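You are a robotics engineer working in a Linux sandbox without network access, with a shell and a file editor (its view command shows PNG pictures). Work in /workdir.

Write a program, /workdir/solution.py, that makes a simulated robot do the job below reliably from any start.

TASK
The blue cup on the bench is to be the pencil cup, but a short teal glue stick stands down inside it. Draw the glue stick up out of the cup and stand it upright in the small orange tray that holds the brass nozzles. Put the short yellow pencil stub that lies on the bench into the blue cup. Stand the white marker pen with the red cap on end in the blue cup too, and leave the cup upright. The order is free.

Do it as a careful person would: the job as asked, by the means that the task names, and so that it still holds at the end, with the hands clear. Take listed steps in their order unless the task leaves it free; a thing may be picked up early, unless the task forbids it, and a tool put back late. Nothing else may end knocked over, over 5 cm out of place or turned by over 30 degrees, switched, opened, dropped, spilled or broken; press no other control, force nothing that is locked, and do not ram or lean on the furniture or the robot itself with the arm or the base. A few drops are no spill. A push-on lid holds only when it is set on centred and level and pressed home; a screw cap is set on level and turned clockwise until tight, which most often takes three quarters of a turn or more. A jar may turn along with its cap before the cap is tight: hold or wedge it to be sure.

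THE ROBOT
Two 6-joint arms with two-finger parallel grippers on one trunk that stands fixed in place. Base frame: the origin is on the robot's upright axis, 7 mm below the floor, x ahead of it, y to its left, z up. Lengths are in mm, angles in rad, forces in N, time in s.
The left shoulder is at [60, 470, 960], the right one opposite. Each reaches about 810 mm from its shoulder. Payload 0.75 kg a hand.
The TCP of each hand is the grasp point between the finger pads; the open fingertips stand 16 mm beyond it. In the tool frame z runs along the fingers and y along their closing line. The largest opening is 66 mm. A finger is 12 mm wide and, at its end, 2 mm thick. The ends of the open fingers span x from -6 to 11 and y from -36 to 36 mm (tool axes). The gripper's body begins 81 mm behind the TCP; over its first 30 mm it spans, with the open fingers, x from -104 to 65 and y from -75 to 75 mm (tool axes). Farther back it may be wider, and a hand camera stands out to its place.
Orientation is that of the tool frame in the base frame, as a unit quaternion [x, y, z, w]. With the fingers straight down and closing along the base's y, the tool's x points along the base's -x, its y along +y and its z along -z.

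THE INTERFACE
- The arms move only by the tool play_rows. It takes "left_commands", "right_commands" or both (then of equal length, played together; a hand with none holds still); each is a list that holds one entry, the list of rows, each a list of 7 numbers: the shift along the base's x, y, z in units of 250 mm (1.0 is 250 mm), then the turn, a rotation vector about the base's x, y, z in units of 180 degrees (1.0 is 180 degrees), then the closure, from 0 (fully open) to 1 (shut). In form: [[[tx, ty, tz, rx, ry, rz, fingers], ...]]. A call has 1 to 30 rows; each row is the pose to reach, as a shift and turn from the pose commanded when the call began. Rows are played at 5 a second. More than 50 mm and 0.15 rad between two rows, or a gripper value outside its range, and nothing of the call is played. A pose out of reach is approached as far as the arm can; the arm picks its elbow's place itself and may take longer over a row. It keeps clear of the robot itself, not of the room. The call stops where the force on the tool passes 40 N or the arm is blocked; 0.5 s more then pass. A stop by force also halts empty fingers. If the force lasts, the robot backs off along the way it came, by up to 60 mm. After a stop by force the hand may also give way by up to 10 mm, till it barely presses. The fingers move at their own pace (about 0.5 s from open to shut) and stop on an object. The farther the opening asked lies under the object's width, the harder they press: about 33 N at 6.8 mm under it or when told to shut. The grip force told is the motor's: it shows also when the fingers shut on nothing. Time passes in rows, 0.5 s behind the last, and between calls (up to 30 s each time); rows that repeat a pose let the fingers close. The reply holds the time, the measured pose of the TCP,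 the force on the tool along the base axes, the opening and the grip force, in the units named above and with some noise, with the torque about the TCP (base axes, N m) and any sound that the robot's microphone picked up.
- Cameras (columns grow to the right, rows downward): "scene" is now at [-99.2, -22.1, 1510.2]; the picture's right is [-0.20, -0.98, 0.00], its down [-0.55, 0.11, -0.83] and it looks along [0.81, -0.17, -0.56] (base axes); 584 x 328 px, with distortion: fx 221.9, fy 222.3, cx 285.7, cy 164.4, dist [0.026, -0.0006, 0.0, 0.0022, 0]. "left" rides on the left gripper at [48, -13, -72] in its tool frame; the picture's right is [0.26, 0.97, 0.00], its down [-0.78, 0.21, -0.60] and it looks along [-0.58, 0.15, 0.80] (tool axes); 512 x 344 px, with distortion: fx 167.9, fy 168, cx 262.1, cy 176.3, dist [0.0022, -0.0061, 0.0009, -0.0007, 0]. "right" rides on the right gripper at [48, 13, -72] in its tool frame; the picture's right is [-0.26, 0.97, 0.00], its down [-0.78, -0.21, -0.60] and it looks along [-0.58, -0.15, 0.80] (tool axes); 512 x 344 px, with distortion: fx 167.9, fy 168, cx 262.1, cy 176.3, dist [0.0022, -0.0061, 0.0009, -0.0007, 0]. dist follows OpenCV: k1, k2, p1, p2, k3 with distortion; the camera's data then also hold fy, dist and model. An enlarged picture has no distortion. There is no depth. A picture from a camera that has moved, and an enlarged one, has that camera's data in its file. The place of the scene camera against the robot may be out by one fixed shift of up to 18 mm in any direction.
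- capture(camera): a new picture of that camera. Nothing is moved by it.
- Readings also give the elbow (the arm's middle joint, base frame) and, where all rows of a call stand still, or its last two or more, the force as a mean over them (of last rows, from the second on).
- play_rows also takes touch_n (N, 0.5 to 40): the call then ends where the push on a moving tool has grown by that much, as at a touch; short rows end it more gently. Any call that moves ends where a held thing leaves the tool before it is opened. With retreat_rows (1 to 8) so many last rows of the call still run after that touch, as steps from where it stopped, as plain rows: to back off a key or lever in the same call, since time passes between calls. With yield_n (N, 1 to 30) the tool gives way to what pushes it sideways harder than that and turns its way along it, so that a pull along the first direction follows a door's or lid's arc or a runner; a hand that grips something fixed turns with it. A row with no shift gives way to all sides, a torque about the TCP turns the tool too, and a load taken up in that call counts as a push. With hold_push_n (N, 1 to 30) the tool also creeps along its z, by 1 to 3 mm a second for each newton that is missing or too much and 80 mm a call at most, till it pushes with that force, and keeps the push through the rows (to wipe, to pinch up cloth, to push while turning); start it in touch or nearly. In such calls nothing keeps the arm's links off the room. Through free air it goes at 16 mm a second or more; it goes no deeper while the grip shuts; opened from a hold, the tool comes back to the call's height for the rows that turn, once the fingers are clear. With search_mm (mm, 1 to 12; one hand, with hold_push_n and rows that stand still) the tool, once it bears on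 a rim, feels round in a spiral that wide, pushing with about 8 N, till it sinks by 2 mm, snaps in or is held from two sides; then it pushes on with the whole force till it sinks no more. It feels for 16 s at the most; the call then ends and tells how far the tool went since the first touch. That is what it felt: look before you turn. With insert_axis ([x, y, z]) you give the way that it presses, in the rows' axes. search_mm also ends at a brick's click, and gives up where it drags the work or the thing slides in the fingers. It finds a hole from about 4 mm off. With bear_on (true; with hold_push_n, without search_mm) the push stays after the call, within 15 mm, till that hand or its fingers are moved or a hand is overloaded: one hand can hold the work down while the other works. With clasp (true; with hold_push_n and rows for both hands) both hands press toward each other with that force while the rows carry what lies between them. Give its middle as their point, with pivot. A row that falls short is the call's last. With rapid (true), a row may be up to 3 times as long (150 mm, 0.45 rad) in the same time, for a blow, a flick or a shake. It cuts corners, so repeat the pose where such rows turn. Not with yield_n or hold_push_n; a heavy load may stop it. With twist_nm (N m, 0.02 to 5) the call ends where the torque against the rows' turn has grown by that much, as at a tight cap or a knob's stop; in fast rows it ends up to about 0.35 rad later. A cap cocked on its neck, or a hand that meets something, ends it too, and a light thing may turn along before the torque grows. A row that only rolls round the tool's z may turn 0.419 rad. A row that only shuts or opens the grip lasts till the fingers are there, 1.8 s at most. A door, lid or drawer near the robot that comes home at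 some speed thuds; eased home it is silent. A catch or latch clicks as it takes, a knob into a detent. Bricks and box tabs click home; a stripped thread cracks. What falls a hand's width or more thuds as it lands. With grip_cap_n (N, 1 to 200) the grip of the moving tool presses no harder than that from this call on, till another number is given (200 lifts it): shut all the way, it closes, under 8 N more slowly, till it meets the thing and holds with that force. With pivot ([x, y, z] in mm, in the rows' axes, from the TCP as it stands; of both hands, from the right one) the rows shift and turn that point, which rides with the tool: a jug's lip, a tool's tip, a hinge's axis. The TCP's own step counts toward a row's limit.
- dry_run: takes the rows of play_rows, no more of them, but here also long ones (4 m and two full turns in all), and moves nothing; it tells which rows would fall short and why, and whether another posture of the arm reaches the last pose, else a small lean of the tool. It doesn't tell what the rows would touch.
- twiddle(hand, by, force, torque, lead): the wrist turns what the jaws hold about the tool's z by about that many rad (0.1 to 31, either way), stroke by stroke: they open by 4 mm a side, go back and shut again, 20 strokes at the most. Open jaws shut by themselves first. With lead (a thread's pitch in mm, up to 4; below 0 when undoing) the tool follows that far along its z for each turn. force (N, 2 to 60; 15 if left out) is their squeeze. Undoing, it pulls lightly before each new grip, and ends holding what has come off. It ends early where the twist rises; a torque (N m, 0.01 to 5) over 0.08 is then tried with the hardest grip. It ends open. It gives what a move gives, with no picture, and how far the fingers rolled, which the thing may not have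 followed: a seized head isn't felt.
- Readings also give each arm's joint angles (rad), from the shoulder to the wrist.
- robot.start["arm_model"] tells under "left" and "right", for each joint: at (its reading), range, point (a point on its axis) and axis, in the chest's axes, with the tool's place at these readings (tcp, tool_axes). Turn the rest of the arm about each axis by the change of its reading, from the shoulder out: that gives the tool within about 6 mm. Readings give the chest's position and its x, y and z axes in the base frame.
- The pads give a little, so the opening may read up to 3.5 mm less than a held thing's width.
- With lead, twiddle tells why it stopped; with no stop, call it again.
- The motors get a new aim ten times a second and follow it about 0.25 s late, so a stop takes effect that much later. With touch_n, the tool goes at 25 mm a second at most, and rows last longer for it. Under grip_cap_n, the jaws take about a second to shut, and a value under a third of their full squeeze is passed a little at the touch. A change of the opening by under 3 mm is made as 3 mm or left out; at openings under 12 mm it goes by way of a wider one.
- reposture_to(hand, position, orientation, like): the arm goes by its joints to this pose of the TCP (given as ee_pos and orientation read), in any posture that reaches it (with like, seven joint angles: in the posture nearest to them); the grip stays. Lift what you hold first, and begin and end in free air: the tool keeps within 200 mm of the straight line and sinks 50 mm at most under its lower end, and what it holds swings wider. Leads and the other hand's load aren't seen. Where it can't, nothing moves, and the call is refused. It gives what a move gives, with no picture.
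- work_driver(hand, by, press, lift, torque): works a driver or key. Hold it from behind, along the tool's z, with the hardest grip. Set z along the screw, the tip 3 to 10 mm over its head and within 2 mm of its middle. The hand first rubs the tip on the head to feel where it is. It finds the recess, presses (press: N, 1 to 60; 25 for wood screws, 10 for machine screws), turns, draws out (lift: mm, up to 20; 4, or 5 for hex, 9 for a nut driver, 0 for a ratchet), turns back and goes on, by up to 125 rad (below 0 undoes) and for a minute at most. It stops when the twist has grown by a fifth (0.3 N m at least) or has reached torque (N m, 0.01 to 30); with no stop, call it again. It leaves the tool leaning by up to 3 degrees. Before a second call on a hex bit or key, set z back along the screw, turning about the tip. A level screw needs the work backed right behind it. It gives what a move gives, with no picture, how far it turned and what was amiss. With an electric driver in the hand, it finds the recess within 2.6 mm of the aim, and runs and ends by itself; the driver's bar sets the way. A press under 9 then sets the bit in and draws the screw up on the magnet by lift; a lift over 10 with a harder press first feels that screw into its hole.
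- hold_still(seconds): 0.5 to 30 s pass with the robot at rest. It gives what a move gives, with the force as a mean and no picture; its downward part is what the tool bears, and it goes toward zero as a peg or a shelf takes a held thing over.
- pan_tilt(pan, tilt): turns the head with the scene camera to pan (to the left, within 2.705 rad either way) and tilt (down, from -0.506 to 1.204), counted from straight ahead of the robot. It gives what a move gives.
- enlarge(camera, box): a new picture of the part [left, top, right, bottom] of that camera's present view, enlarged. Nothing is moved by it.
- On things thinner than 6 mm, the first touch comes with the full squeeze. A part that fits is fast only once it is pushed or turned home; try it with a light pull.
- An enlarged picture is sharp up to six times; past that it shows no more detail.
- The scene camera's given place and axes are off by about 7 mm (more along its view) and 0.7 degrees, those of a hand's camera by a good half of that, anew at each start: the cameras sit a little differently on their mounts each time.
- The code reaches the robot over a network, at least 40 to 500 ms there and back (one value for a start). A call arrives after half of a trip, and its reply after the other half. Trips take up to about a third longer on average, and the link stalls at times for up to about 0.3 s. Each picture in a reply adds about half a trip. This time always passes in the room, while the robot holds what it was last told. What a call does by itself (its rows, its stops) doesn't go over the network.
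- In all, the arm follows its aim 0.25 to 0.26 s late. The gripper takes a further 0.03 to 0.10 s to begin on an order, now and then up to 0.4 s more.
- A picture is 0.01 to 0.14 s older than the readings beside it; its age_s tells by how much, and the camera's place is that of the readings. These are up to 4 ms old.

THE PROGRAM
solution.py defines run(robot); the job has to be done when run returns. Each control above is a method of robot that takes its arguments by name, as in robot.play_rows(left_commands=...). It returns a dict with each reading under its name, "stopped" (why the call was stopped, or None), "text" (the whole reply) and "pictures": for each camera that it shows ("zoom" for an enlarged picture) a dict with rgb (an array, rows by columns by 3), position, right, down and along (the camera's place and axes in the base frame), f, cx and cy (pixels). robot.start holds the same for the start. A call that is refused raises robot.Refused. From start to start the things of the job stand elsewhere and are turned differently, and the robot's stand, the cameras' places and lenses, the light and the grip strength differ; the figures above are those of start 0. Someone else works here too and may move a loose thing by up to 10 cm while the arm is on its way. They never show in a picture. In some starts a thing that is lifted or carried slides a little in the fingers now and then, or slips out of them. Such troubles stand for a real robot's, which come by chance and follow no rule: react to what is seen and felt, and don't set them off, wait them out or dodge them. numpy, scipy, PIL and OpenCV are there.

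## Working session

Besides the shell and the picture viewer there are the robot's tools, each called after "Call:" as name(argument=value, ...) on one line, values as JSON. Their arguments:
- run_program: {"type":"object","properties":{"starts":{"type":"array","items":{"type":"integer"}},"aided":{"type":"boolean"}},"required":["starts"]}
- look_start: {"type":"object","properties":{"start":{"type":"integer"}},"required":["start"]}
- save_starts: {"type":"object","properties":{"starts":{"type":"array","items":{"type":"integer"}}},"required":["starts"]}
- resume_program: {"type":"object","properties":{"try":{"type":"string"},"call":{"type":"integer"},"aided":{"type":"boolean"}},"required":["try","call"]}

Start 0 reads:
t: 0.0
left_ee_pos: [297.3, 193.6, 1128.8]
left_orientation: [0.001, 1.0, 0.004, -0.004]
left_force: [-0.8, 0.4, -0.8]
left_torque: [0.0, -0.03, -0.04]
left_grip_width: 66.0
left_grip_force: 0.0
left_joint angles: [0.862, 0.052, 0.0, 1.274, 0.0, 1.826, 0.86]
left_elbow: [108.9, 412.9, 1256.0]
right_ee_pos: [279.3, -80.3, 1127.5]
right_orientation: [0.0, 1.0, -0.007, -0.003]
right_force: [-0.2, -1.2, -0.2]
right_torque: [0.0, 0.03, 0.02]
right_grip_width: 66.0
right_grip_force: 0.1
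right_joint angles: [1.058, 0.407, 0.0, 0.771, 0.0, 1.979, 1.058]
right_elbow: [144.9, -318.8, 1212.1]
chest position: [0.2, 0.2, 959.9]
chest axes: [[1.0, 0.0, 0.0], [0.0, 1.0, 0.0], [0.0, 0.0, 1.0]]
head pan, tilt: [-0.202, 0.599]
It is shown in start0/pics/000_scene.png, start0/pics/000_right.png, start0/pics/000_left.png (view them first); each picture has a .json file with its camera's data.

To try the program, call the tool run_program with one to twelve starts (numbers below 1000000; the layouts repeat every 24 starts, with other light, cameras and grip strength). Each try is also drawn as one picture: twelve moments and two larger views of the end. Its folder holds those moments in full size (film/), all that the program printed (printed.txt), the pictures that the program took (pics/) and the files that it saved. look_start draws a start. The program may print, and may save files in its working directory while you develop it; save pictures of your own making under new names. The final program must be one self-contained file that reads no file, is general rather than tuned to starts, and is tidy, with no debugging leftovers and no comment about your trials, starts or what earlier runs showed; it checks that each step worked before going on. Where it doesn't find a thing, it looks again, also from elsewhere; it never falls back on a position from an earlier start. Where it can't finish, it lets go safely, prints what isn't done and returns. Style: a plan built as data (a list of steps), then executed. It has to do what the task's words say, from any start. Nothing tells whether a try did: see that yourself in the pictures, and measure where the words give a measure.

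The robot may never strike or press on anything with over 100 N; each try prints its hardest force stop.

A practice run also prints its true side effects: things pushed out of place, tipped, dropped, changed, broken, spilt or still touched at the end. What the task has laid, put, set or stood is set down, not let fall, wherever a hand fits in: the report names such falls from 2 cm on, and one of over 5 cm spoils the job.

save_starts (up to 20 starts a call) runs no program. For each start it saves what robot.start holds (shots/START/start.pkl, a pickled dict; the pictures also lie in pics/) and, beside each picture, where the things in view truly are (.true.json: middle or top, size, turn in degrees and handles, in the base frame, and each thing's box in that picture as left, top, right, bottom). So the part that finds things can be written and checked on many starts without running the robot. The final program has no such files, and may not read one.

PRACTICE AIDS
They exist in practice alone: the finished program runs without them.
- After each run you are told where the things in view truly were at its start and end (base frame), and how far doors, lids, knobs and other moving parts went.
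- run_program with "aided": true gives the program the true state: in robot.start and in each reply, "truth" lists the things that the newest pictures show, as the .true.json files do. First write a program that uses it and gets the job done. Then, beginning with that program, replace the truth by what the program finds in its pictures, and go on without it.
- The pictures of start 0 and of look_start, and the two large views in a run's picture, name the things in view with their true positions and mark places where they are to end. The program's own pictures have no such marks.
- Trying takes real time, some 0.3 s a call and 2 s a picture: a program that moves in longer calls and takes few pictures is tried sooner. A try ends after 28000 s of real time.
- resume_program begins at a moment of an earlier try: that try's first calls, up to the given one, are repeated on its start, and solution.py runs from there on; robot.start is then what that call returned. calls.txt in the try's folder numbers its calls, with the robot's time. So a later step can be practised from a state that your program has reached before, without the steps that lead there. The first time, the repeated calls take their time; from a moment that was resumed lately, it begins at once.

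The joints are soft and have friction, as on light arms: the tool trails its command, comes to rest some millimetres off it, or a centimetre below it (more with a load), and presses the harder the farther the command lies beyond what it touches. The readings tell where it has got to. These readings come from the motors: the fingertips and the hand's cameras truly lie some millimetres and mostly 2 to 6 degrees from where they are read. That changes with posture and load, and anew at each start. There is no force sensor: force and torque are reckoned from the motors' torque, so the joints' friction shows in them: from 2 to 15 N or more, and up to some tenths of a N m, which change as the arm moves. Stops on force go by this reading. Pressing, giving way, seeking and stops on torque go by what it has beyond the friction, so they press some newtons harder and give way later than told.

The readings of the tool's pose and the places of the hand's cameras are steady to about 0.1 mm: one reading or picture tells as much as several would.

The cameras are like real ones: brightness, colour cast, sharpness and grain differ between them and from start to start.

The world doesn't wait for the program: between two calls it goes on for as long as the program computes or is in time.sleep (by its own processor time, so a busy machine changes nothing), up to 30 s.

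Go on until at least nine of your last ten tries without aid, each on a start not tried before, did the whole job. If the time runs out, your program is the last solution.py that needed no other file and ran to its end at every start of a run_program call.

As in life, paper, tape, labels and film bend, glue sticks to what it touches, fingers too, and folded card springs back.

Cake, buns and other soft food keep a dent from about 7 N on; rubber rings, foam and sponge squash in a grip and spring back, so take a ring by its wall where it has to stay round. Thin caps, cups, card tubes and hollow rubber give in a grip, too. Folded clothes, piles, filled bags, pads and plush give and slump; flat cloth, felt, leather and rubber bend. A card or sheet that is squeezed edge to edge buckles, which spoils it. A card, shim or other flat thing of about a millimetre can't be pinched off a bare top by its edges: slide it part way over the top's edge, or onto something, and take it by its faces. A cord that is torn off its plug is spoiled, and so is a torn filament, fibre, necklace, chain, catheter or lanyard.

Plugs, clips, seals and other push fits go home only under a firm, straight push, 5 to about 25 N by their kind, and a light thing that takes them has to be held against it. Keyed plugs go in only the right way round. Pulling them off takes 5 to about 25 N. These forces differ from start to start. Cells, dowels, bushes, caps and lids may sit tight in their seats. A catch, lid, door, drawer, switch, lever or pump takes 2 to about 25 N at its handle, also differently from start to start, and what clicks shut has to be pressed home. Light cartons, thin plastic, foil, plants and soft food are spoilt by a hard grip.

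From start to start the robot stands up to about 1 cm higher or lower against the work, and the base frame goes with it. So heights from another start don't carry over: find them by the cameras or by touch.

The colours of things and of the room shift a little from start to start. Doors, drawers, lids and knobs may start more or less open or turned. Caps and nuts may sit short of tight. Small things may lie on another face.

```bash
cd /workdir; ls -laR . | head -50; cat start0/pics/*.json; nproc; free -g; python3 -c "import cv2, scipy, numpy; print(cv2.__version__, scipy.__version__, numpy.__version__)"
```

```text
.:
total 16
drwxr-xr-x  4 agent agent 4096 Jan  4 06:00 .
drwxr-xr-x 22 root  root  4096 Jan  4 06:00 ..
drwxr-xr-x  2 agent agent 4096 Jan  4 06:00 pics
drwxr-xr-x  3 agent agent 4096 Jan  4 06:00 start0

./pics:
total 8
drwxr-xr-x 2 agent agent 4096 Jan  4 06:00 .
drwxr-xr-x 4 agent agent 4096 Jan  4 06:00 ..

./start0:
total 12
drwxr-xr-x 3 agent agent 4096 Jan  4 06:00 .
drwxr-xr-x 4 agent agent 4096 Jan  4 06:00 ..
drwxr-xr-x 2 agent agent 4096 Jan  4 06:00 pics

./start0/pics:
total 740
drwxr-xr-x 2 agent agent   4096 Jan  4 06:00 .
drwxr-xr-x 3 agent agent   4096 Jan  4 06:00 ..
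-rw-r--r-- 1 agent agent    275 Jan  1  1970 000_left.json
-rw-r--r-- 1 agent agent 204875 Jan  1  1970 000_left.png
-rw-r--r-- 1 agent agent    276 Jan  1  1970 000_right.json
-rw-r--r-- 1 agent agent 239559 Jan  1  1970 000_right.png
-rw-r--r-- 1 agent agent    270 Jan  1  1970 000_scene.json
-rw-r--r-- 1 agent agent 284174 Jan  1  1970 000_scene.png
{"position": [249.5, 179.8, 1202.1], "right": [-0.2563, 0.9666, 0.0108], "down": [0.7801, 0.2003, 0.5927], "along": [0.5707, 0.1603, -0.8053], "f": 167.9, "cx": 262.1, "cy": 176.3, "fy": 168.0, "dist": [0.0022, -0.0061, 0.0009, -0.0007, 0], "model": "radial", "age_s": 0.049}{"position": [231.6, -67.3, 1198.9], "right": [0.2536, 0.9672, -0.0147], "down": [0.7812, -0.1958, 0.5928], "along": [0.5705, -0.1618, -0.8052], "f": 167.9, "cx": 262.1, "cy": 176.3, "fy": 168.0, "dist": [0.0022, -0.0061, 0.0009, -0.0007, 0], "model": "radial", "age_s": 0.03}{"position": [-99.2, -22.1, 1510.2], "right": [-0.2005, -0.9797, 0.0], "down": [-0.5517, 0.1129, -0.8264], "along": [0.8096, -0.1657, -0.5631], "f": 221.9, "cx": 285.7, "cy": 164.4, "fy": 222.3, "dist": [0.026, -0.0006, 0.0, 0.0022, 0], "model": "radial", "age_s": 0.02}2
               total        used        free      shared  buff/cache   available
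Mem:               3           0           3           0           0           3
Swap:              0           0           0
4.12.0 1.16.1 2.3.5
```

View /workdir/start0/pics/000_scene.png

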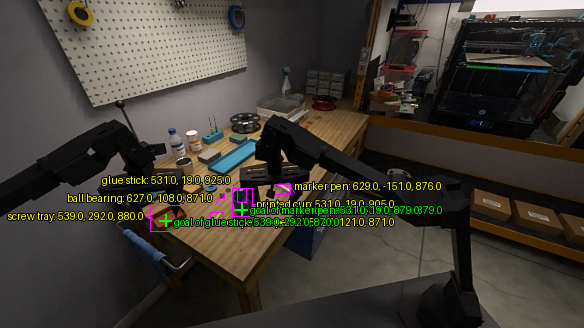

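View /workdir/start0/pics/000_right.png

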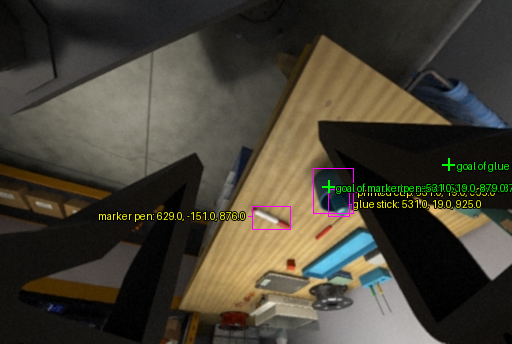

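View /workdir/start0/pics/000_left.png

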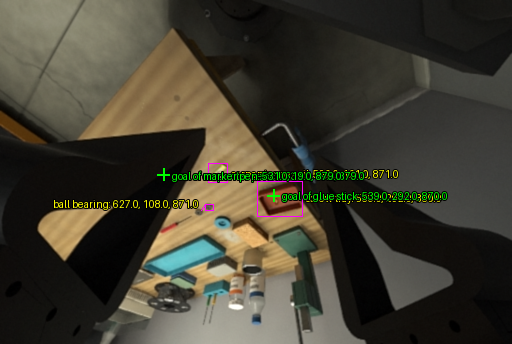

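Call:
save_starts(starts=[0,1,2,3,4,5,6,7,8,9,10,11])

```text
shots/0: start.pkl, pics/000_scene.true.json, pics/000_right.true.json, pics/000_left.true.json
shots/1: start.pkl, pics/000_scene.true.json, pics/000_right.true.json, pics/000_left.true.json
shots/2: start.pkl, pics/000_scene.true.json, pics/000_right.true.json, pics/000_left.true.json
shots/3: start.pkl, pics/000_scene.true.json, pics/000_right.true.json, pics/000_left.true.json
shots/4: start.pkl, pics/000_scene.true.json, pics/000_right.true.json, pics/000_left.true.json
shots/5: start.pkl, pics/000_scene.true.json, pics/000_right.true.json, pics/000_left.true.json
shots/6: start.pkl, pics/000_scene.true.json, pics/000_right.true.json, pics/000_left.true.json
shots/7: start.pkl, pics/000_scene.true.json, pics/000_right.true.json, pics/000_left.true.json
shots/8: start.pkl, pics/000_scene.true.json, pics/000_right.true.json, pics/000_left.true.json
shots/9: start.pkl, pics/000_scene.true.json, pics/000_right.true.json, pics/000_left.true.json
shots/10: start.pkl, pics/000_scene.true.json, pics/000_right.true.json, pics/000_left.true.json
shots/11: start.pkl, pics/000_scene.true.json, pics/000_right.true.json, pics/000_left.true.json
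```

```bash
cd /workdir; ls shots/0 shots/0/pics; cat shots/0/pics/000_scene.true.json; echo; python3 -c "
import pickle
d=pickle.load(open('shots/0/start.pkl','rb'))
for k,v in d.items():
    if k=='pictures':
        for c,p in v.items(): print(c,{a:(b if a!='rgb' else b.shape) for a,b in p.items()})
    else: print(k,':',v)
"
```

```text
shots/0:
pics
start.pkl

shots/0/pics:
000_left.json
000_left.png
000_left.true.json
000_right.json
000_right.png
000_right.true.json
000_scene.json
000_scene.png
000_scene.true.json
{"time_s": 0.0, "things": [{"name": "glue stick", "centre": [531.0, 19.0, 925.0], "size": [25.0, 24.0, 97.0], "yaw": -132.0, "tilt": 0, "foot_top_z": [876.0, 973.0], "box": [237, 188, 246, 202]}, {"name": "screw tray", "top": [539.0, 292.0, 870.0], "size": [90.0, 70.0], "yaw": 125.0}, {"name": "carpenter pencil", "centre": [502.0, 121.0, 871.0], "size": [13.0, 63.0, 7.0], "yaw": -121.0, "tilt": 0, "foot_top_z": [867.0, 874.0], "box": [210, 212, 223, 226]}, {"name": "printed cup", "centre": [531.0, 19.0, 905.0], "size": [76.0, 74.0, 75.0], "yaw": -132.0, "tilt": 0, "foot_top_z": [867.0, 942.0], "box": [232, 188, 252, 216]}, {"name": "marker pen", "centre": [629.0, -151.0, 876.0], "size": [135.0, 20.0, 18.0], "yaw": 36.0, "tilt": 0, "foot_top_z": [867.0, 885.0], "box": [275, 184, 290, 194]}, {"name": "screw tray", "centre": [539.0, 292.0, 880.0], "size": [100.0, 80.0, 25.0], "yaw": 125.0, "tilt": 0, "foot_top_z": [867.0, 892.0], "box": [150, 205, 187, 231]}, {"name": "ball bearing", "centre": [627.0, 108.0, 871.0], "size": [22.0, 22.0, 7.0], "yaw": -132.0, "tilt": 0, "foot_top_z": [867.0, 874.0], "box": [219, 193, 224, 198]}]}
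stopped : None
text : t: 0.0
left_ee_pos: [297.3, 193.6, 1128.8]
left_orientation: [0.001, 1.0, 0.004, -0.004]
left_force: [-0.8, 0.4, -0.8]
left_torque: [0.0, -0.03, -0.04]
left_grip_width: 66.0
left_grip_force: 0.0
left_joint angles: [0.862, 0.052, 0.0, 1.274, 0.0, 1.826, 0.86]
left_elbow: [108.9, 412.9, 1256.0]
right_ee_pos: [279.3, -80.3, 1127.5]
right_orientation: [0.0, 1.0, -0.007, -0.003]
right_force: [-0.2, -1.2, -0.2]
right_torque: [0.0, 0.03, 0.02]
right_grip_width: 66.0
right_grip_force: 0.1
right_joint angles: [1.058, 0.407, 0.0, 0.771, 0.0, 1.979, 1.058]
right_elbow: [144.9, -318.8, 1212.1]
chest position: [0.2, 0.2, 959.9]
chest axes: [[1.0, 0.0, 0.0], [0.0, 1.0, 0.0], [0.0, 0.0, 1.0]]
head pan, tilt: [-0.202, 0.599]
t : 0.0
left_ee_pos : [297.3, 193.6, 1128.8]
left_orientation : [0.001, 1.0, 0.004, -0.004]
left_force : [-0.8, 0.4, -0.8]
left_torque : [0.0, -0.03, -0.04]
left_grip_width : 66.0
left_grip_force : 0.0
left_joint angles : [0.862, 0.052, 0.0, 1.274, 0.0, 1.826, 0.86]
left_elbow : [108.9, 412.9, 1256.0]
right_ee_pos : [279.3, -80.3, 1127.5]
right_orientation : [0.0, 1.0, -0.007, -0.003]
right_force : [-0.2, -1.2, -0.2]
right_torque : [0.0, 0.03, 0.02]
right_grip_width : 66.0
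right_grip_force : 0.1
right_joint angles : [1.058, 0.407, 0.0, 0.771, 0.0, 1.979, 1.058]
right_elbow : [144.9, -318.8, 1212.1]
chest position : [0.2, 0.2, 959.9]
chest axes : [[1.0, 0.0, 0.0], [0.0, 1.0, 0.0], [0.0, 0.0, 1.0]]
head pan, tilt : [-0.202, 0.599]
scene {'position': array([ -99.2,  -22.1, 1510.2]), 'right': array([-0.2005, -0.9797,  0.    ]), 'down': array([-0.5517,  0.1129, -0.8264]), 'along': array([ 0.8096, -0.1657, -0.5631]), 'f': 221.9, 'cx': 285.7, 'cy': 164.4, 'fy': 222.3, 'dist': array([ 0.026 , -0.0006,  0.    ,  0.0022,  0.    ]), 'model': 'radial', 'age_s': 0.02, 'rgb': (328, 584, 3)}
right {'position': array([ 231.6,  -67.3, 1198.9]), 'right': array([ 0.2536,  0.9672, -0.0147]), 'down': array([ 0.7812, -0.1958,  0.5928]), 'along': array([ 0.5705, -0.1618, -0.8052]), 'f': 167.9, 'cx': 262.1, 'cy': 176.3, 'fy': 168.0, 'dist': array([ 0.0022, -0.0061,  0.0009, -0.0007,  0.    ]), 'model': 'radial', 'age_s': 0.03, 'rgb': (344, 512, 3)}
left {'position': array([ 249.5,  179.8, 1202.1]), 'right': array([-0.2563,  0.9666,  0.0108]), 'down': array([0.7801, 0.2003, 0.5927]), 'along': array([ 0.5707,  0.1603, -0.8053]), 'f': 167.9, 'cx': 262.1, 'cy': 176.3, 'fy': 168.0, 'dist': array([ 0.0022, -0.0061,  0.0009, -0.0007,  0.    ]), 'model': 'radial', 'age_s': 0.049, 'rgb': (344, 512, 3)}
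arm_model : {'left': {'at': [0.86184, 0.05271, 0.0, 1.27461, -0.00052, 1.82544, 0.85992], 'range': [[-3.05433, 3.05433], [-1.81514, 1.22173], [0.0, 0.0], [0.03491, 3.10669], [-3.05433, 3.05433], [-1.8326, 2.19911], [-3.05433, 3.05433]], 'point': [[60.0, 470.0, -48.1], [60.0, 470.0, 0.0], [60.0, 470.0, 0.0], [109.0, 412.9, 296.4], [235.4, 265.5, 344.6], [298.6, 191.9, 368.7], [297.8, 192.8, 264.0]], 'axis': [[0.0, 0.0, -1.0], [0.759, 0.651, 0.0], [0.0, 0.0, 0.0], [0.759, 0.651, 0.0], [-0.6319, 0.7367, -0.241], [0.7589, 0.6512, 0.0006], [0.007, -0.009, 0.9999]], 'slides': [False, False, False, False, False, False, False], 'tcp': [297.3, 193.6, 169.0], 'tool_axes': [[-1.0, 0.0009, 0.0062], [0.0009, 1.0, 0.009], [-0.0062, 0.009, -0.9999]]}, 'right': {'at': [1.05819, 0.40596, 0.0, 0.77091, 0.00052, 1.98008, 1.0568], 'range': [[-3.05433, 3.05433], [-1.81514, 1.22173], [0.0, 0.0], [0.03491, 3.10669], [-3.05433, 3.05433], [-1.8326, 2.19911], [-3.05433, 3.05433]], 'point': [[60.0, -470.0, -48.0], [60.0, -470.0, 0.0], [60.0, -470.0, 0.0], [144.9, -319.1, 252.1], [235.5, -158.1, 328.8], [280.8, -77.6, 367.2], [279.9, -79.0, 262.5]], 'axis': [[0.0, 0.0, 1.0], [-0.8715, 0.4904, 0.0], [0.0, 0.0, 0.0], [-0.8715, 0.4904, 0.0], [0.4529, 0.8048, 0.3837], [-0.8716, 0.4902, 0.0005], [-0.008, -0.0132, -0.9999]], 'slides': [False, False, False, False, False, False, False], 'tcp': [279.3, -80.3, 167.5], 'tool_axes': [[-1.0, -0.0008, 0.0072], [-0.0009, 0.9999, -0.0132], [-0.0072, -0.0132, -0.9999]]}}
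```

Call:
save_starts(starts=[12,13,14,15,16,17,18,19,20,21,22,23])

```text
shots/12: start.pkl, pics/000_scene.true.json, pics/000_right.true.json, pics/000_left.true.json
shots/13: start.pkl, pics/000_scene.true.json, pics/000_right.true.json, pics/000_left.true.json
shots/14: start.pkl, pics/000_scene.true.json, pics/000_right.true.json, pics/000_left.true.json
shots/15: start.pkl, pics/000_scene.true.json, pics/000_right.true.json, pics/000_left.true.json
shots/16: start.pkl, pics/000_scene.true.json, pics/000_right.true.json, pics/000_left.true.json
shots/17: start.pkl, pics/000_scene.true.json, pics/000_right.true.json, pics/000_left.true.json
shots/18: start.pkl, pics/000_scene.true.json, pics/000_right.true.json, pics/000_left.true.json
shots/19: start.pkl, pics/000_scene.true.json, pics/000_right.true.json, pics/000_left.true.json
shots/20: start.pkl, pics/000_scene.true.json, pics/000_right.true.json, pics/000_left.true.json
shots/21: start.pkl, pics/000_scene.true.json, pics/000_right.true.json, pics/000_left.true.json
shots/22: start.pkl, pics/000_scene.true.json, pics/000_right.true.json, pics/000_left.true.json
shots/23: start.pkl, pics/000_scene.true.json, pics/000_right.true.json, pics/000_left.true.json
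```

```bash
cd /workdir; cat > tab.py <<'E'
import json,pickle,glob,sys
for s in range(24):
    T={}
    for c in ['scene','left','right']:
        for t in json.load(open(f'shots/{s}/pics/000_{c}.true.json'))['things']:
            if 'centre' in t: T[t['name']]=t
    d=pickle.load(open(f'shots/{s}/start.pkl','rb'))
    print(s,'L',d['left_ee_pos'],'R',d['right_ee_pos'],d['head pan, tilt'], d['pictures']['scene']['position'], d['pictures']['scene']['f'],d['pictures']['left']['f'])
    for n in sorted(T):
        t=T[n];print('    ',n,t['centre'],t['size'],t['yaw'],t['tilt'],t['foot_top_z'])
E
python3 tab.py
```

```text
0 L [297.3, 193.6, 1128.8] R [279.3, -80.3, 1127.5] [-0.202, 0.599] [ -99.2  -22.1 1510.2] 221.9 167.9
     ball bearing [627.0, 108.0, 871.0] [22.0, 22.0, 7.0] -132.0 0 [867.0, 874.0]
     carpenter pencil [502.0, 121.0, 871.0] [13.0, 63.0, 7.0] -121.0 0 [867.0, 874.0]
     glue stick [531.0, 19.0, 925.0] [25.0, 24.0, 97.0] -132.0 0 [876.0, 973.0]
     marker pen [629.0, -151.0, 876.0] [135.0, 20.0, 18.0] 36.0 0 [867.0, 885.0]
     printed cup [531.0, 19.0, 905.0] [76.0, 74.0, 75.0] -132.0 0 [867.0, 942.0]
     screw tray [539.0, 292.0, 880.0] [100.0, 80.0, 25.0] 125.0 0 [867.0, 892.0]
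1 L [272.8, 99.6, 1117.7] R [271.3, -102.7, 1118.8] [0.258, 0.7] [-105.5   26.8 1499.3] 197.8 167.9
     ball bearing [618.0, 47.0, 861.0] [22.0, 22.0, 7.0] -131.0 0 [858.0, 865.0]
     carpenter pencil [398.0, 53.0, 861.0] [13.0, 63.0, 7.0] -53.0 0 [858.0, 865.0]
     glue stick [525.0, -45.0, 915.0] [25.0, 24.0, 97.0] -131.0 0 [867.0, 964.0]
     marker pen [646.0, -197.0, 867.0] [135.0, 20.0, 18.0] 117.0 0 [858.0, 876.0]
     printed cup [525.0, -45.0, 896.0] [76.0, 74.0, 75.0] -131.0 0 [858.0, 933.0]
     screw tray [496.0, 184.0, 870.0] [100.0, 80.0, 25.0] -123.0 0 [858.0, 883.0]
2 L [264.4, 120.3, 1112.9] R [280.1, -74.9, 1111.7] [0.108, 0.822] [-110.1   10.5 1487. ] 232.6 167.9
     ball bearing [631.0, 116.0, 855.0] [22.0, 22.0, 7.0] -132.0 0 [852.0, 859.0]
     carpenter pencil [409.0, 172.0, 855.0] [13.0, 63.0, 7.0] 140.0 0 [852.0, 859.0]
     glue stick [536.0, 27.0, 909.0] [25.0, 24.0, 97.0] -132.0 0 [861.0, 958.0]
     marker pen [542.0, -167.0, 861.0] [135.0, 20.0, 18.0] 175.0 0 [852.0, 870.0]
     printed cup [536.0, 27.0, 889.0] [76.0, 74.0, 75.0] -132.0 0 [852.0, 927.0]
     screw tray [479.0, 129.0, 864.0] [100.0, 80.0, 25.0] -22.0 0 [852.0, 877.0]
3 L [270.1, 107.6, 1115.6] R [263.5, -120.1, 1115.8] [0.223, 0.787] [-109.8   22.1 1490.4] 240.9 167.9
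     ball bearing [606.0, 50.0, 859.0] [22.0, 22.0, 7.0] -137.0 0 [855.0, 862.0]
     carpenter pencil [321.0, 11.0, 859.0] [13.0, 63.0, 7.0] 19.0 0 [855.0, 862.0]
     glue stick [505.0, -32.0, 913.0] [25.0, 24.0, 97.0] -137.0 0 [864.0, 961.0]
     marker pen [612.0, -243.0, 864.0] [135.0, 20.0, 18.0] -166.0 0 [855.0, 873.0]
     printed cup [505.0, -32.0, 893.0] [76.0, 74.0, 75.0] -137.0 0 [855.0, 930.0]
     screw tray [480.0, 138.0, 868.0] [100.0, 80.0, 25.0] 98.0 0 [855.0, 880.0]
4 L [264.6, 120.1, 1113.9] R [270.5, -106.5, 1113.5] [0.075, 0.606] [ -97.6    8.2 1509.3] 239.5 167.9
     ball bearing [620.0, 116.0, 856.0] [22.0, 22.0, 7.0] -134.0 0 [853.0, 860.0]
     carpenter pencil [420.0, 27.0, 856.0] [13.0, 63.0, 7.0] -56.0 0 [853.0, 859.0]
     glue stick [522.0, 30.0, 910.0] [25.0, 24.0, 97.0] -134.0 0 [862.0, 959.0]
     marker pen [624.0, -216.0, 862.0] [135.0, 20.0, 18.0] 166.0 0 [853.0, 871.0]
     printed cup [522.0, 30.0, 890.0] [76.0, 74.0, 75.0] -134.0 0 [853.0, 928.0]
     screw tray [522.0, 253.0, 865.0] [100.0, 80.0, 25.0] -62.0 0 [853.0, 878.0]
5 L [308.9, 174.2, 1144.6] R [279.3, -624.3, 1113.8] [-0.035, 0.899] [-115.2   -3.2 1479.7] 211.2 167.9
     ball bearing [613.0, 145.0, 865.0] [22.0, 22.0, 7.0] -95.0 0 [861.0, 868.0]
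     brass nozzle [398.0, 259.0, 869.0] [9.0, 9.0, 17.0] -88.0 83 [863.0, 876.0]
     carpenter pencil [385.0, 143.0, 865.0] [13.0, 63.0, 7.0] -10.0 0 [861.0, 868.0]Traceback (most recent call last):
  File "/workdir/tab.py", line 10, in <module>
    t=T[n];print('    ',n,t['centre'],t['size'],t['yaw'],t['tilt'],t['foot_top_z'])
                                      ~^^^^^^^^
KeyError: 'size'
```

```bash
cd /workdir; cat > tab.py <<'E'
import json,pickle,glob,sys
for s in range(24):
    T={}
    for c in ['scene','left','right']:
        for t in json.load(open(f'shots/{s}/pics/000_{c}.true.json'))['things']:
            if 'centre' in t and 'size' in t: T[t['name']]=t
            elif 'top' not in t: print('   ??',t)
    d=pickle.load(open(f'shots/{s}/start.pkl','rb'))
    print(s,'L',d['left_ee_pos'],'R',d['right_ee_pos'],d['head pan, tilt'], d['pictures']['scene']['position'], d['pictures']['scene']['f'],d['pictures']['left']['f'])
    for n in sorted(T):
        if n=='ball bearing': continue
        t=T[n];print('    ',n,t['centre'],t['size'],t['yaw'],t['tilt'],t['foot_top_z'])
E
python3 tab.py | tail -n +31; python3 - <<'E'
from PIL import Image
for k in range(2):
    W=Image.new('RGB',(584*3,328*4))
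    for i in range(12):
        import pickle
        d=pickle.load(open(f'shots/{k*12+i}/start.pkl','rb'))
        W.paste(Image.fromarray(d['pictures']['scene']['rgb']),(584*(i%3),328*(i//3)))
    W.save(f'/tmp/sheet{k}.png')
E
```

```text
   ?? {'name': 'press ram', 'centre': [468.0, 429.0, 1024.0], 'moves': 'slides', 'axis': [0.0, 0.0, -1.0], 'now': -0.0, 'shut_open': [0.0, 62.0], 'box': [135, 93, 164, 132]}
   ?? {'name': 'press lever', 'centre': [509.0, 468.0, 1121.0], 'handles': [[513.0, 479.0, 1198.0]], 'moves': 'turns', 'axis': [1.0, -0.09, 0.0], 'pivot': [499.0, 455.0, 1023.0], 'now': -0.0, 'shut_open': [0.0, 110.0], 'box': [90, 36, 139, 94]}
   ?? {'name': 'cleaning cloth', 'centre': [295.0, 295.0, 727.0], 'corners': [[293.0, 177.0, 788.0], [314.0, 407.0, 782.0], [298.0, 410.0, 778.0], [277.0, 180.0, 791.0]], 'top_z': 801.0, 'own_corners': [[300.0, 408.0, 648.0], [281.0, 181.0, 656.0], [294.0, 188.0, 656.0], [306.0, 415.0, 663.0]], 'lies_open': 0.09, 'box': [168, 188, 236, 216]}
   ?? {'name': 'press ram', 'centre': [468.0, 429.0, 1024.0], 'moves': 'slides', 'axis': [0.0, 0.0, -1.0], 'now': -0.0, 'shut_open': [0.0, 62.0], 'box': [381, 237, 416, 270]}
   ?? {'name': 'press lever', 'centre': [509.0, 468.0, 1121.0], 'handles': [[513.0, 479.0, 1198.0]], 'moves': 'turns', 'axis': [1.0, -0.09, 0.0], 'pivot': [499.0, 455.0, 1023.0], 'now': -0.0, 'shut_open': [0.0, 110.0], 'box': [371, 242, 429, 308]}
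   ?? {'name': 'cleaning cloth', 'centre': [295.0, 295.0, 727.0], 'corners': [[293.0, 177.0, 788.0], [314.0, 407.0, 782.0], [298.0, 410.0, 778.0], [277.0, 180.0, 791.0]], 'top_z': 801.0, 'own_corners': [[300.0, 408.0, 648.0], [281.0, 181.0, 656.0], [294.0, 188.0, 656.0], [306.0, 415.0, 663.0]], 'lies_open': 0.09, 'box': [266, 55, 366, 107]}
   ?? {'name': 'press ram', 'centre': [468.0, 429.0, 1024.0], 'moves': 'slides', 'axis': [0.0, 0.0, -1.0], 'now': -0.0, 'shut_open': [0.0, 62.0]}
   ?? {'name': 'press lever', 'centre': [509.0, 468.0, 1121.0], 'handles': [[513.0, 479.0, 1198.0]], 'moves': 'turns', 'axis': [1.0, -0.09, 0.0], 'pivot': [499.0, 455.0, 1023.0], 'now': -0.0, 'shut_open': [0.0, 110.0]}
   ?? {'name': 'cleaning cloth', 'centre': [295.0, 295.0, 727.0], 'corners': [[293.0, 177.0, 788.0], [314.0, 407.0, 782.0], [298.0, 410.0, 778.0], [277.0, 180.0, 791.0]], 'top_z': 801.0, 'own_corners': [[300.0, 408.0, 648.0], [281.0, 181.0, 656.0], [294.0, 188.0, 656.0], [306.0, 415.0, 663.0]], 'lies_open': 0.09}
5 L [308.9, 174.2, 1144.6] R [279.3, -624.3, 1113.8] [-0.035, 0.899] [-115.2   -3.2 1479.7] 211.2 167.9
     brass nozzle [398.0, 259.0, 869.0] [9.0, 9.0, 17.0] -88.0 83 [863.0, 876.0]
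     carpenter pencil [385.0, 143.0, 865.0] [13.0, 63.0, 7.0] -10.0 0 [861.0, 868.0]
     glue stick [551.0, 20.0, 919.0] [25.0, 24.0, 97.0] -95.0 0 [870.0, 967.0]
     marker pen [638.0, -82.0, 870.0] [135.0, 20.0, 18.0] -33.0 0 [861.0, 879.0]
     printed cup [551.0, 20.0, 899.0] [76.0, 74.0, 75.0] -95.0 0 [861.0, 936.0]
     printed wheel [589.0, 217.0, 867.0] [48.0, 48.0, 12.0] -95.0 0 [861.0, 873.0]
     sanding block [547.0, 302.0, 876.0] [110.0, 62.0, 30.0] -95.0 0 [861.0, 891.0]
     screw tray [407.0, 248.0, 874.0] [100.0, 80.0, 25.0] -78.0 0 [861.0, 886.0]
6 L [310.6, 171.3, 1131.4] R [278.6, -82.2, 1130.3] [0.042, 0.749] [-105.     4.2 1494.2] 196.6 167.9
     carpenter pencil [433.0, 115.0, 873.0] [13.0, 63.0, 7.0] -136.0 0 [869.0, 876.0]
     glue stick [547.0, 23.0, 927.0] [25.0, 24.0, 97.0] -129.0 0 [878.0, 975.0]
     marker pen [567.0, -138.0, 878.0] [135.0, 20.0, 18.0] 117.0 0 [869.0, 887.0]
     printed cup [547.0, 23.0, 907.0] [76.0, 74.0, 75.0] -129.0 0 [869.0, 945.0]
     screw tray [538.0, 267.0, 882.0] [100.0, 80.0, 25.0] 63.0 0 [869.0, 894.0]
7 L [284.8, 210.8, 1131.0] R [285.4, -54.4, 1129.6] [0.387, 0.621] [-106.1   41.1 1507.7] 242.6 167.9
     carpenter pencil [478.0, 137.0, 872.0] [13.0, 63.0, 7.0] -9.0 0 [869.0, 875.0]
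     glue stick [541.0, 64.0, 926.0] [25.0, 24.0, 97.0] -134.0 0 [878.0, 975.0]
     marker pen [485.0, 5.0, 878.0] [135.0, 20.0, 18.0] -33.0 0 [869.0, 887.0]
     printed cup [541.0, 64.0, 906.0] [76.0, 74.0, 75.0] -134.0 0 [869.0, 944.0]
     screw tray [578.0, 307.0, 881.0] [100.0, 80.0, 25.0] -125.0 0 [869.0, 894.0]
8 L [262.6, 124.2, 1129.2] R [309.8, -172.3, 1129.5] [-0.058, 0.935] [-118.1   -5.1 1476.4] 208.1 167.9
     brass nozzle [442.0, 204.0, 876.0] [9.0, 9.0, 17.0] -95.0 83 [870.0, 883.0]
     carpenter pencil [454.0, -77.0, 872.0] [13.0, 63.0, 7.0] 13.0 0 [868.0, 875.0]
     glue stick [504.0, -10.0, 926.0] [25.0, 24.0, 97.0] -128.0 0 [877.0, 974.0]
     marker pen [511.0, -165.0, 878.0] [135.0, 20.0, 18.0] 22.0 0 [868.0, 887.0]
     printed cup [504.0, -10.0, 906.0] [76.0, 74.0, 75.0] -128.0 0 [868.0, 944.0]
     screw tray [450.0, 192.0, 881.0] [100.0, 80.0, 25.0] -85.0 0 [868.0, 893.0]
9 L [294.5, 197.4, 1122.5] R [282.8, -67.6, 1120.7] [0.031, 0.887] [-114.2    2.9 1480.8] 237.6 167.9
     carpenter pencil [439.0, 186.0, 865.0] [13.0, 63.0, 7.0] 60.0 0 [861.0, 868.0]
     glue stick [550.0, 89.0, 919.0] [25.0, 24.0, 97.0] -132.0 0 [870.0, 967.0]
     marker pen [595.0, -101.0, 870.0] [135.0, 20.0, 18.0] -163.0 0 [861.0, 879.0]
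     printed cup [550.0, 89.0, 899.0] [76.0, 74.0, 75.0] -132.0 0 [861.0, 936.0]
     screw tray [505.0, 237.0, 874.0] [100.0, 80.0, 25.0] 130.0 0 [861.0, 886.0]
10 L [313.3, 167.4, 1120.3] R [275.1, -91.8, 1144.0] [0.185, 0.913] [-117.8   16.6 1478.3] 215.0 167.9
     carpenter pencil [445.0, 43.0, 863.0] [13.0, 63.0, 7.0] -143.0 0 [859.0, 866.0]
     glue stick [519.0, -11.0, 917.0] [25.0, 24.0, 97.0] -136.0 0 [868.0, 965.0]
     marker pen [620.0, -132.0, 869.0] [135.0, 20.0, 18.0] 42.0 0 [859.0, 878.0]
     printed cup [519.0, -11.0, 897.0] [76.0, 74.0, 75.0] -136.0 0 [859.0, 935.0]
     screw tray [579.0, 253.0, 872.0] [100.0, 80.0, 25.0] 65.0 0 [859.0, 884.0]
11 L [309.5, 173.6, 1113.3] R [266.3, -115.9, 1113.1] [0.068, 0.744] [-104.8    7.  1494.8] 269.2 167.9
     carpenter pencil [467.0, 113.0, 856.0] [13.0, 63.0, 7.0] 116.0 0 [852.0, 859.0]
     glue stick [519.0, -6.0, 910.0] [25.0, 24.0, 97.0] -134.0 0 [861.0, 958.0]
     marker pen [609.0, -254.0, 861.0] [135.0, 20.0, 18.0] 11.0 0 [852.0, 870.0]
     printed cup [519.0, -6.0, 890.0] [76.0, 74.0, 75.0] -134.0 0 [852.0, 928.0]
     screw tray [580.0, 292.0, 865.0] [100.0, 80.0, 25.0] -159.0 0 [852.0, 877.0]
12 L [271.7, 101.9, 1129.4] R [277.0, -86.1, 1129.7] [0.131, 0.958] [-120.4   11.4 1474.4] 211.4 167.9
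     carpenter pencil [426.0, 30.0, 872.0] [13.0, 63.0, 7.0] 110.0 0 [869.0, 875.0]
     glue stick [532.0, 23.0, 926.0] [25.0, 24.0, 97.0] -134.0 0 [878.0, 975.0]
     marker pen [621.0, -118.0, 878.0] [135.0, 20.0, 18.0] -139.0 0 [869.0, 887.0]
     printed cup [532.0, 23.0, 906.0] [76.0, 74.0, 75.0] -134.0 0 [869.0, 944.0]
     screw tray [491.0, 115.0, 881.0] [100.0, 80.0, 25.0] -133.0 0 [869.0, 894.0]
   ?? {'name': 'press ram', 'centre': [465.0, 414.0, 1031.0], 'moves': 'slides', 'axis': [0.0, 0.0, -1.0], 'now': -0.0, 'shut_open': [0.0, 62.0], 'box': [237, 152, 244, 161]}
   ?? {'name': 'press lever', 'centre': [505.0, 454.0, 1128.0], 'handles': [[509.0, 465.0, 1205.0]], 'moves': 'turns', 'axis': [1.0, -0.08, 0.0], 'pivot': [495.0, 440.0, 1030.0], 'now': -0.0, 'shut_open': [0.0, 110.0], 'box': [218, 75, 235, 118]}
   ?? {'name': 'cleaning cloth', 'centre': [294.0, 278.0, 734.0], 'corners': [[293.0, 159.0, 795.0], [311.0, 389.0, 789.0], [295.0, 393.0, 785.0], [277.0, 162.0, 798.0]], 'top_z': 807.0, 'own_corners': [[297.0, 390.0, 655.0], [281.0, 163.0, 662.0], [294.0, 171.0, 663.0], [303.0, 397.0, 670.0]], 'lies_open': 0.09, 'box': [228, 218, 291, 269]}
   ?? {'name': 'press ram', 'centre': [465.0, 414.0, 1031.0], 'moves': 'slides', 'axis': [0.0, 0.0, -1.0], 'now': -0.0, 'shut_open': [0.0, 62.0], 'box': [361, 213, 407, 286]}
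   ?? {'name': 'press lever', 'centre': [505.0, 454.0, 1128.0], 'handles': [[509.0, 465.0, 1205.0]], 'moves': 'turns', 'axis': [1.0, -0.08, 0.0], 'pivot': [495.0, 440.0, 1030.0], 'now': -0.0, 'shut_open': [0.0, 110.0], 'box': [399, 291, 409, 307]}
   ?? {'name': 'cleaning cloth', 'centre': [294.0, 278.0, 734.0], 'corners': [[293.0, 159.0, 795.0], [311.0, 389.0, 789.0], [295.0, 393.0, 785.0], [277.0, 162.0, 798.0]], 'top_z': 807.0, 'own_corners': [[297.0, 390.0, 655.0], [281.0, 163.0, 662.0], [294.0, 171.0, 663.0], [303.0, 397.0, 670.0]], 'lies_open': 0.09, 'box': [270, 71, 364, 128]}
   ?? {'name': 'press ram', 'centre': [465.0, 414.0, 1031.0], 'moves': 'slides', 'axis': [0.0, 0.0, -1.0], 'now': -0.0, 'shut_open': [0.0, 62.0]}
   ?? {'name': 'press lever', 'centre': [505.0, 454.0, 1128.0], 'handles': [[509.0, 465.0, 1205.0]], 'moves': 'turns', 'axis': [1.0, -0.08, 0.0], 'pivot': [495.0, 440.0, 1030.0], 'now': -0.0, 'shut_open': [0.0, 110.0]}
   ?? {'name': 'cleaning cloth', 'centre': [294.0, 278.0, 734.0], 'corners': [[293.0, 159.0, 795.0], [311.0, 389.0, 789.0], [295.0, 393.0, 785.0], [277.0, 162.0, 798.0]], 'top_z': 807.0, 'own_corners': [[297.0, 390.0, 655.0], [281.0, 163.0, 662.0], [294.0, 171.0, 663.0], [303.0, 397.0, 670.0]], 'lies_open': 0.09, 'box': [370, 34, 521, 78]}
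13 L [267.5, 113.8, 1129.2] R [263.5, -122.7, 1159.3] [0.349, 0.679] [-107.3   36.3 1501.4] 227.7 167.9
     brass nozzle [392.0, 117.0, 876.0] [9.0, 9.0, 17.0] 68.0 83 [869.0, 883.0]
     carpenter pencil [482.0, -8.0, 871.0] [13.0, 63.0, 7.0] 15.0 0 [868.0, 875.0]
     glue stick [554.0, 6.0, 926.0] [25.0, 24.0, 97.0] -94.0 0 [877.0, 974.0]
     marker pen [629.0, -119.0, 877.0] [135.0, 20.0, 18.0] 33.0 0 [868.0, 886.0]
     printed cup [554.0, 6.0, 906.0] [76.0, 74.0, 75.0] -94.0 0 [868.0, 943.0]
     printed wheel [589.0, 204.0, 874.0] [48.0, 48.0, 12.0] -94.0 0 [868.0, 880.0]
     sanding block [546.0, 287.0, 883.0] [110.0, 62.0, 30.0] -94.0 0 [868.0, 898.0]
     screw tray [382.0, 106.0, 881.0] [100.0, 80.0, 25.0] 78.0 0 [868.0, 893.0]
14 L [290.8, 201.9, 1121.3] R [281.0, -73.4, 1119.8] [-0.079, 0.915] [-116.5   -7.  1478.2] 267.5 167.9
     carpenter pencil [318.0, 101.0, 862.0] [13.0, 63.0, 7.0] 174.0 0 [859.0, 865.0]
     glue stick [528.0, 44.0, 916.0] [25.0, 24.0, 97.0] -130.0 0 [868.0, 965.0]
     marker pen [628.0, -130.0, 868.0] [135.0, 20.0, 18.0] 137.0 0 [859.0, 877.0]
     printed cup [528.0, 44.0, 896.0] [76.0, 74.0, 75.0] -130.0 0 [859.0, 934.0]
     screw tray [497.0, 256.0, 871.0] [100.0, 80.0, 25.0] 134.0 0 [859.0, 884.0]
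15 L [278.4, 82.2, 1127.3] R [261.6, -126.2, 1127.8] [0.113, 0.607] [ -98.    12.5 1509.2] 211.8 167.9
     brass nozzle [466.0, 66.0, 875.0] [9.0, 9.0, 17.0] 30.0 83 [868.0, 881.0]
     carpenter pencil [389.0, 5.0, 870.0] [13.0, 63.0, 7.0] 67.0 0 [867.0, 873.0]
     glue stick [526.0, -39.0, 924.0] [25.0, 24.0, 97.0] -137.0 0 [876.0, 973.0]
     marker pen [578.0, -291.0, 876.0] [135.0, 20.0, 18.0] 98.0 0 [867.0, 885.0]
     printed cup [526.0, -39.0, 904.0] [76.0, 74.0, 75.0] -137.0 0 [867.0, 942.0]
     screw tray [452.0, 63.0, 879.0] [100.0, 80.0, 25.0] 40.0 0 [867.0, 892.0]
16 L [272.0, 103.2, 1130.1] R [274.4, -94.3, 1129.7] [0.106, 0.887] [-114.7    9.9 1480.7] 211.0 167.9
     carpenter pencil [350.0, 92.0, 872.0] [13.0, 63.0, 7.0] -57.0 0 [869.0, 875.0]
     glue stick [511.0, -27.0, 926.0] [25.0, 24.0, 97.0] -139.0 0 [878.0, 975.0]
     marker pen [622.0, -249.0, 878.0] [135.0, 20.0, 18.0] -24.0 0 [869.0, 887.0]
     printed cup [511.0, -27.0, 906.0] [76.0, 74.0, 75.0] -139.0 0 [869.0, 944.0]
     screw tray [591.0, 225.0, 881.0] [100.0, 80.0, 25.0] 38.0 0 [869.0, 894.0]
17 L [312.8, 168.0, 1126.9] R [278.8, -80.5, 1125.8] [0.175, 0.902] [-116.8   16.  1479.4] 244.8 167.9
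     carpenter pencil [365.0, 86.0, 869.0] [13.0, 63.0, 7.0] -19.0 0 [865.0, 872.0]
     glue stick [546.0, 5.0, 923.0] [25.0, 24.0, 97.0] -130.0 0 [874.0, 971.0]
     marker pen [550.0, -96.0, 874.0] [135.0, 20.0, 18.0] -45.0 0 [865.0, 883.0]
     printed cup [546.0, 5.0, 903.0] [76.0, 74.0, 75.0] -130.0 0 [865.0, 940.0]
     screw tray [527.0, 202.0, 878.0] [100.0, 80.0, 25.0] 128.0 0 [865.0, 890.0]
18 L [297.4, 193.6, 1125.9] R [275.8, -91.1, 1125.7] [0.108, 0.897] [-115.5    9.9 1479.9] 256.1 167.9
     carpenter pencil [336.0, 55.0, 868.0] [13.0, 63.0, 7.0] -116.0 0 [865.0, 872.0]
     glue stick [536.0, 2.0, 922.0] [25.0, 24.0, 97.0] -139.0 0 [874.0, 971.0]
     marker pen [476.0, -113.0, 874.0] [135.0, 20.0, 18.0] 172.0 0 [865.0, 883.0]
     printed cup [536.0, 2.0, 903.0] [76.0, 74.0, 75.0] -139.0 0 [865.0, 940.0]
     screw tray [554.0, 243.0, 877.0] [100.0, 80.0, 25.0] -104.0 0 [865.0, 890.0]
19 L [259.9, 129.4, 1120.2] R [269.0, -109.2, 1119.2] [-0.037, 0.803] [-108.4   -3.6 1488.8] 231.6 167.9
     carpenter pencil [433.0, 130.0, 862.0] [13.0, 63.0, 7.0] 127.0 0 [859.0, 865.0]
     glue stick [526.0, -22.0, 916.0] [25.0, 24.0, 97.0] -139.0 0 [868.0, 965.0]
     marker pen [536.0, -159.0, 868.0] [135.0, 20.0, 18.0] 38.0 0 [859.0, 877.0]
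     printed cup [526.0, -22.0, 896.0] [76.0, 74.0, 75.0] -139.0 0 [859.0, 934.0]
     screw tray [558.0, 219.0, 871.0] [100.0, 80.0, 25.0] 63.0 0 [859.0, 884.0]
20 L [397.2, 470.3, 1123.0] R [340.3, -491.0, 1127.2] [-0.965, 0.756] [-149.1  -83.6 1493.5] 196.0 167.9
     brass nozzle [489.0, -259.0, 874.0] [9.0, 9.0, 17.0] 154.0 83 [867.0, 880.0]
     carpenter pencil [321.0, -207.0, 869.0] [13.0, 63.0, 7.0] 21.0 0 [866.0, 872.0]
     glue stick [374.0, -382.0, 923.0] [25.0, 24.0, 97.0] 178.0 0 [875.0, 972.0]
     hex driver [498.0, -536.0, 872.0] [12.0, 12.0, 140.0] 178.0 90 [864.0, 879.0]
     marker pen [310.0, -494.0, 875.0] [135.0, 20.0, 18.0] 144.0 0 [866.0, 884.0]
     parts tray [635.0, -670.0, 878.0] [340.0, 110.0, 25.0] -92.0 0 [866.0, 891.0]
     printed cup [374.0, -382.0, 903.0] [76.0, 74.0, 75.0] 178.0 0 [866.0, 941.0]
     printed wheel [573.0, -408.0, 872.0] [48.0, 48.0, 12.0] 178.0 0 [866.0, 878.0]
     sanding block [655.0, -361.0, 881.0] [110.0, 62.0, 30.0] 178.0 0 [866.0, 896.0]
     screw tray [475.0, -262.0, 878.0] [100.0, 80.0, 25.0] 164.0 0 [866.0, 891.0]
     test cube [497.0, -786.0, 881.0] [30.0, 30.0, 30.0] -162.0 0 [866.0, 896.0]
   ?? {'name': 'press ram', 'centre': [686.0, 351.0, 1023.0], 'moves': 'slides', 'axis': [0.0, 0.0, -1.0], 'now': -0.0, 'shut_open': [0.0, 62.0]}
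   ?? {'name': 'press ram', 'centre': [686.0, 351.0, 1023.0], 'moves': 'slides', 'axis': [0.0, 0.0, -1.0], 'now': -0.0, 'shut_open': [0.0, 62.0], 'box': [293, 261, 314, 333]}
   ?? {'name': 'press ram', 'centre': [686.0, 351.0, 1023.0], 'moves': 'slides', 'axis': [0.0, 0.0, -1.0], 'now': -0.0, 'shut_open': [0.0, 62.0]}
21 L [305.4, 180.8, 1122.8] R [267.7, -112.0, 1121.6] [0.103, 0.791] [-108.1   10.3 1490. ] 206.9 167.9
     carpenter pencil [443.0, 26.0, 864.0] [13.0, 63.0, 7.0] -60.0 0 [861.0, 868.0]
     glue stick [506.0, -25.0, 918.0] [25.0, 24.0, 97.0] -132.0 0 [870.0, 967.0]
     marker pen [617.0, -131.0, 870.0] [135.0, 20.0, 18.0] 36.0 0 [861.0, 879.0]
     printed cup [506.0, -25.0, 898.0] [76.0, 74.0, 75.0] -132.0 0 [861.0, 936.0]
     printed wheel [655.0, 109.0, 867.0] [48.0, 48.0, 12.0] -132.0 0 [861.0, 873.0]
     sanding block [672.0, 202.0, 876.0] [110.0, 62.0, 30.0] -132.0 0 [861.0, 891.0]
     screw tray [540.0, 243.0, 873.0] [100.0, 80.0, 25.0] -160.0 0 [861.0, 886.0]
22 L [305.0, 181.1, 1114.4] R [338.5, -707.5, 1102.1] [-0.019, 0.944] [-118.6   -1.7 1475.6] 248.7 167.9
     carpenter pencil [439.0, 42.0, 857.0] [13.0, 63.0, 7.0] -1.0 0 [854.0, 860.0]
     glue stick [533.0, -13.0, 911.0] [25.0, 24.0, 97.0] -136.0 0 [863.0, 960.0]
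     marker pen [527.0, -161.0, 863.0] [135.0, 20.0, 18.0] -48.0 0 [854.0, 872.0]
     printed cup [533.0, -13.0, 891.0] [76.0, 74.0, 75.0] -136.0 0 [854.0, 929.0]
     screw tray [570.0, 253.0, 866.0] [100.0, 80.0, 25.0] -61.0 0 [854.0, 879.0]
23 L [264.7, 120.4, 1120.0] R [274.2, -94.8, 1118.9] [0.457, 0.981] [-130.3   37.7 1472.4] 200.5 167.9
     carpenter pencil [434.0, -11.0, 862.0] [13.0, 63.0, 7.0] -37.0 0 [859.0, 866.0]
     glue stick [518.0, 40.0, 917.0] [25.0, 24.0, 97.0] -129.0 0 [868.0, 965.0]
     marker pen [496.0, -96.0, 868.0] [135.0, 20.0, 18.0] 169.0 0 [859.0, 877.0]
     printed cup [518.0, 40.0, 897.0] [76.0, 74.0, 75.0] -129.0 0 [859.0, 934.0]
     screw tray [494.0, 220.0, 872.0] [100.0, 80.0, 25.0] -151.0 0 [859.0, 884.0]
```

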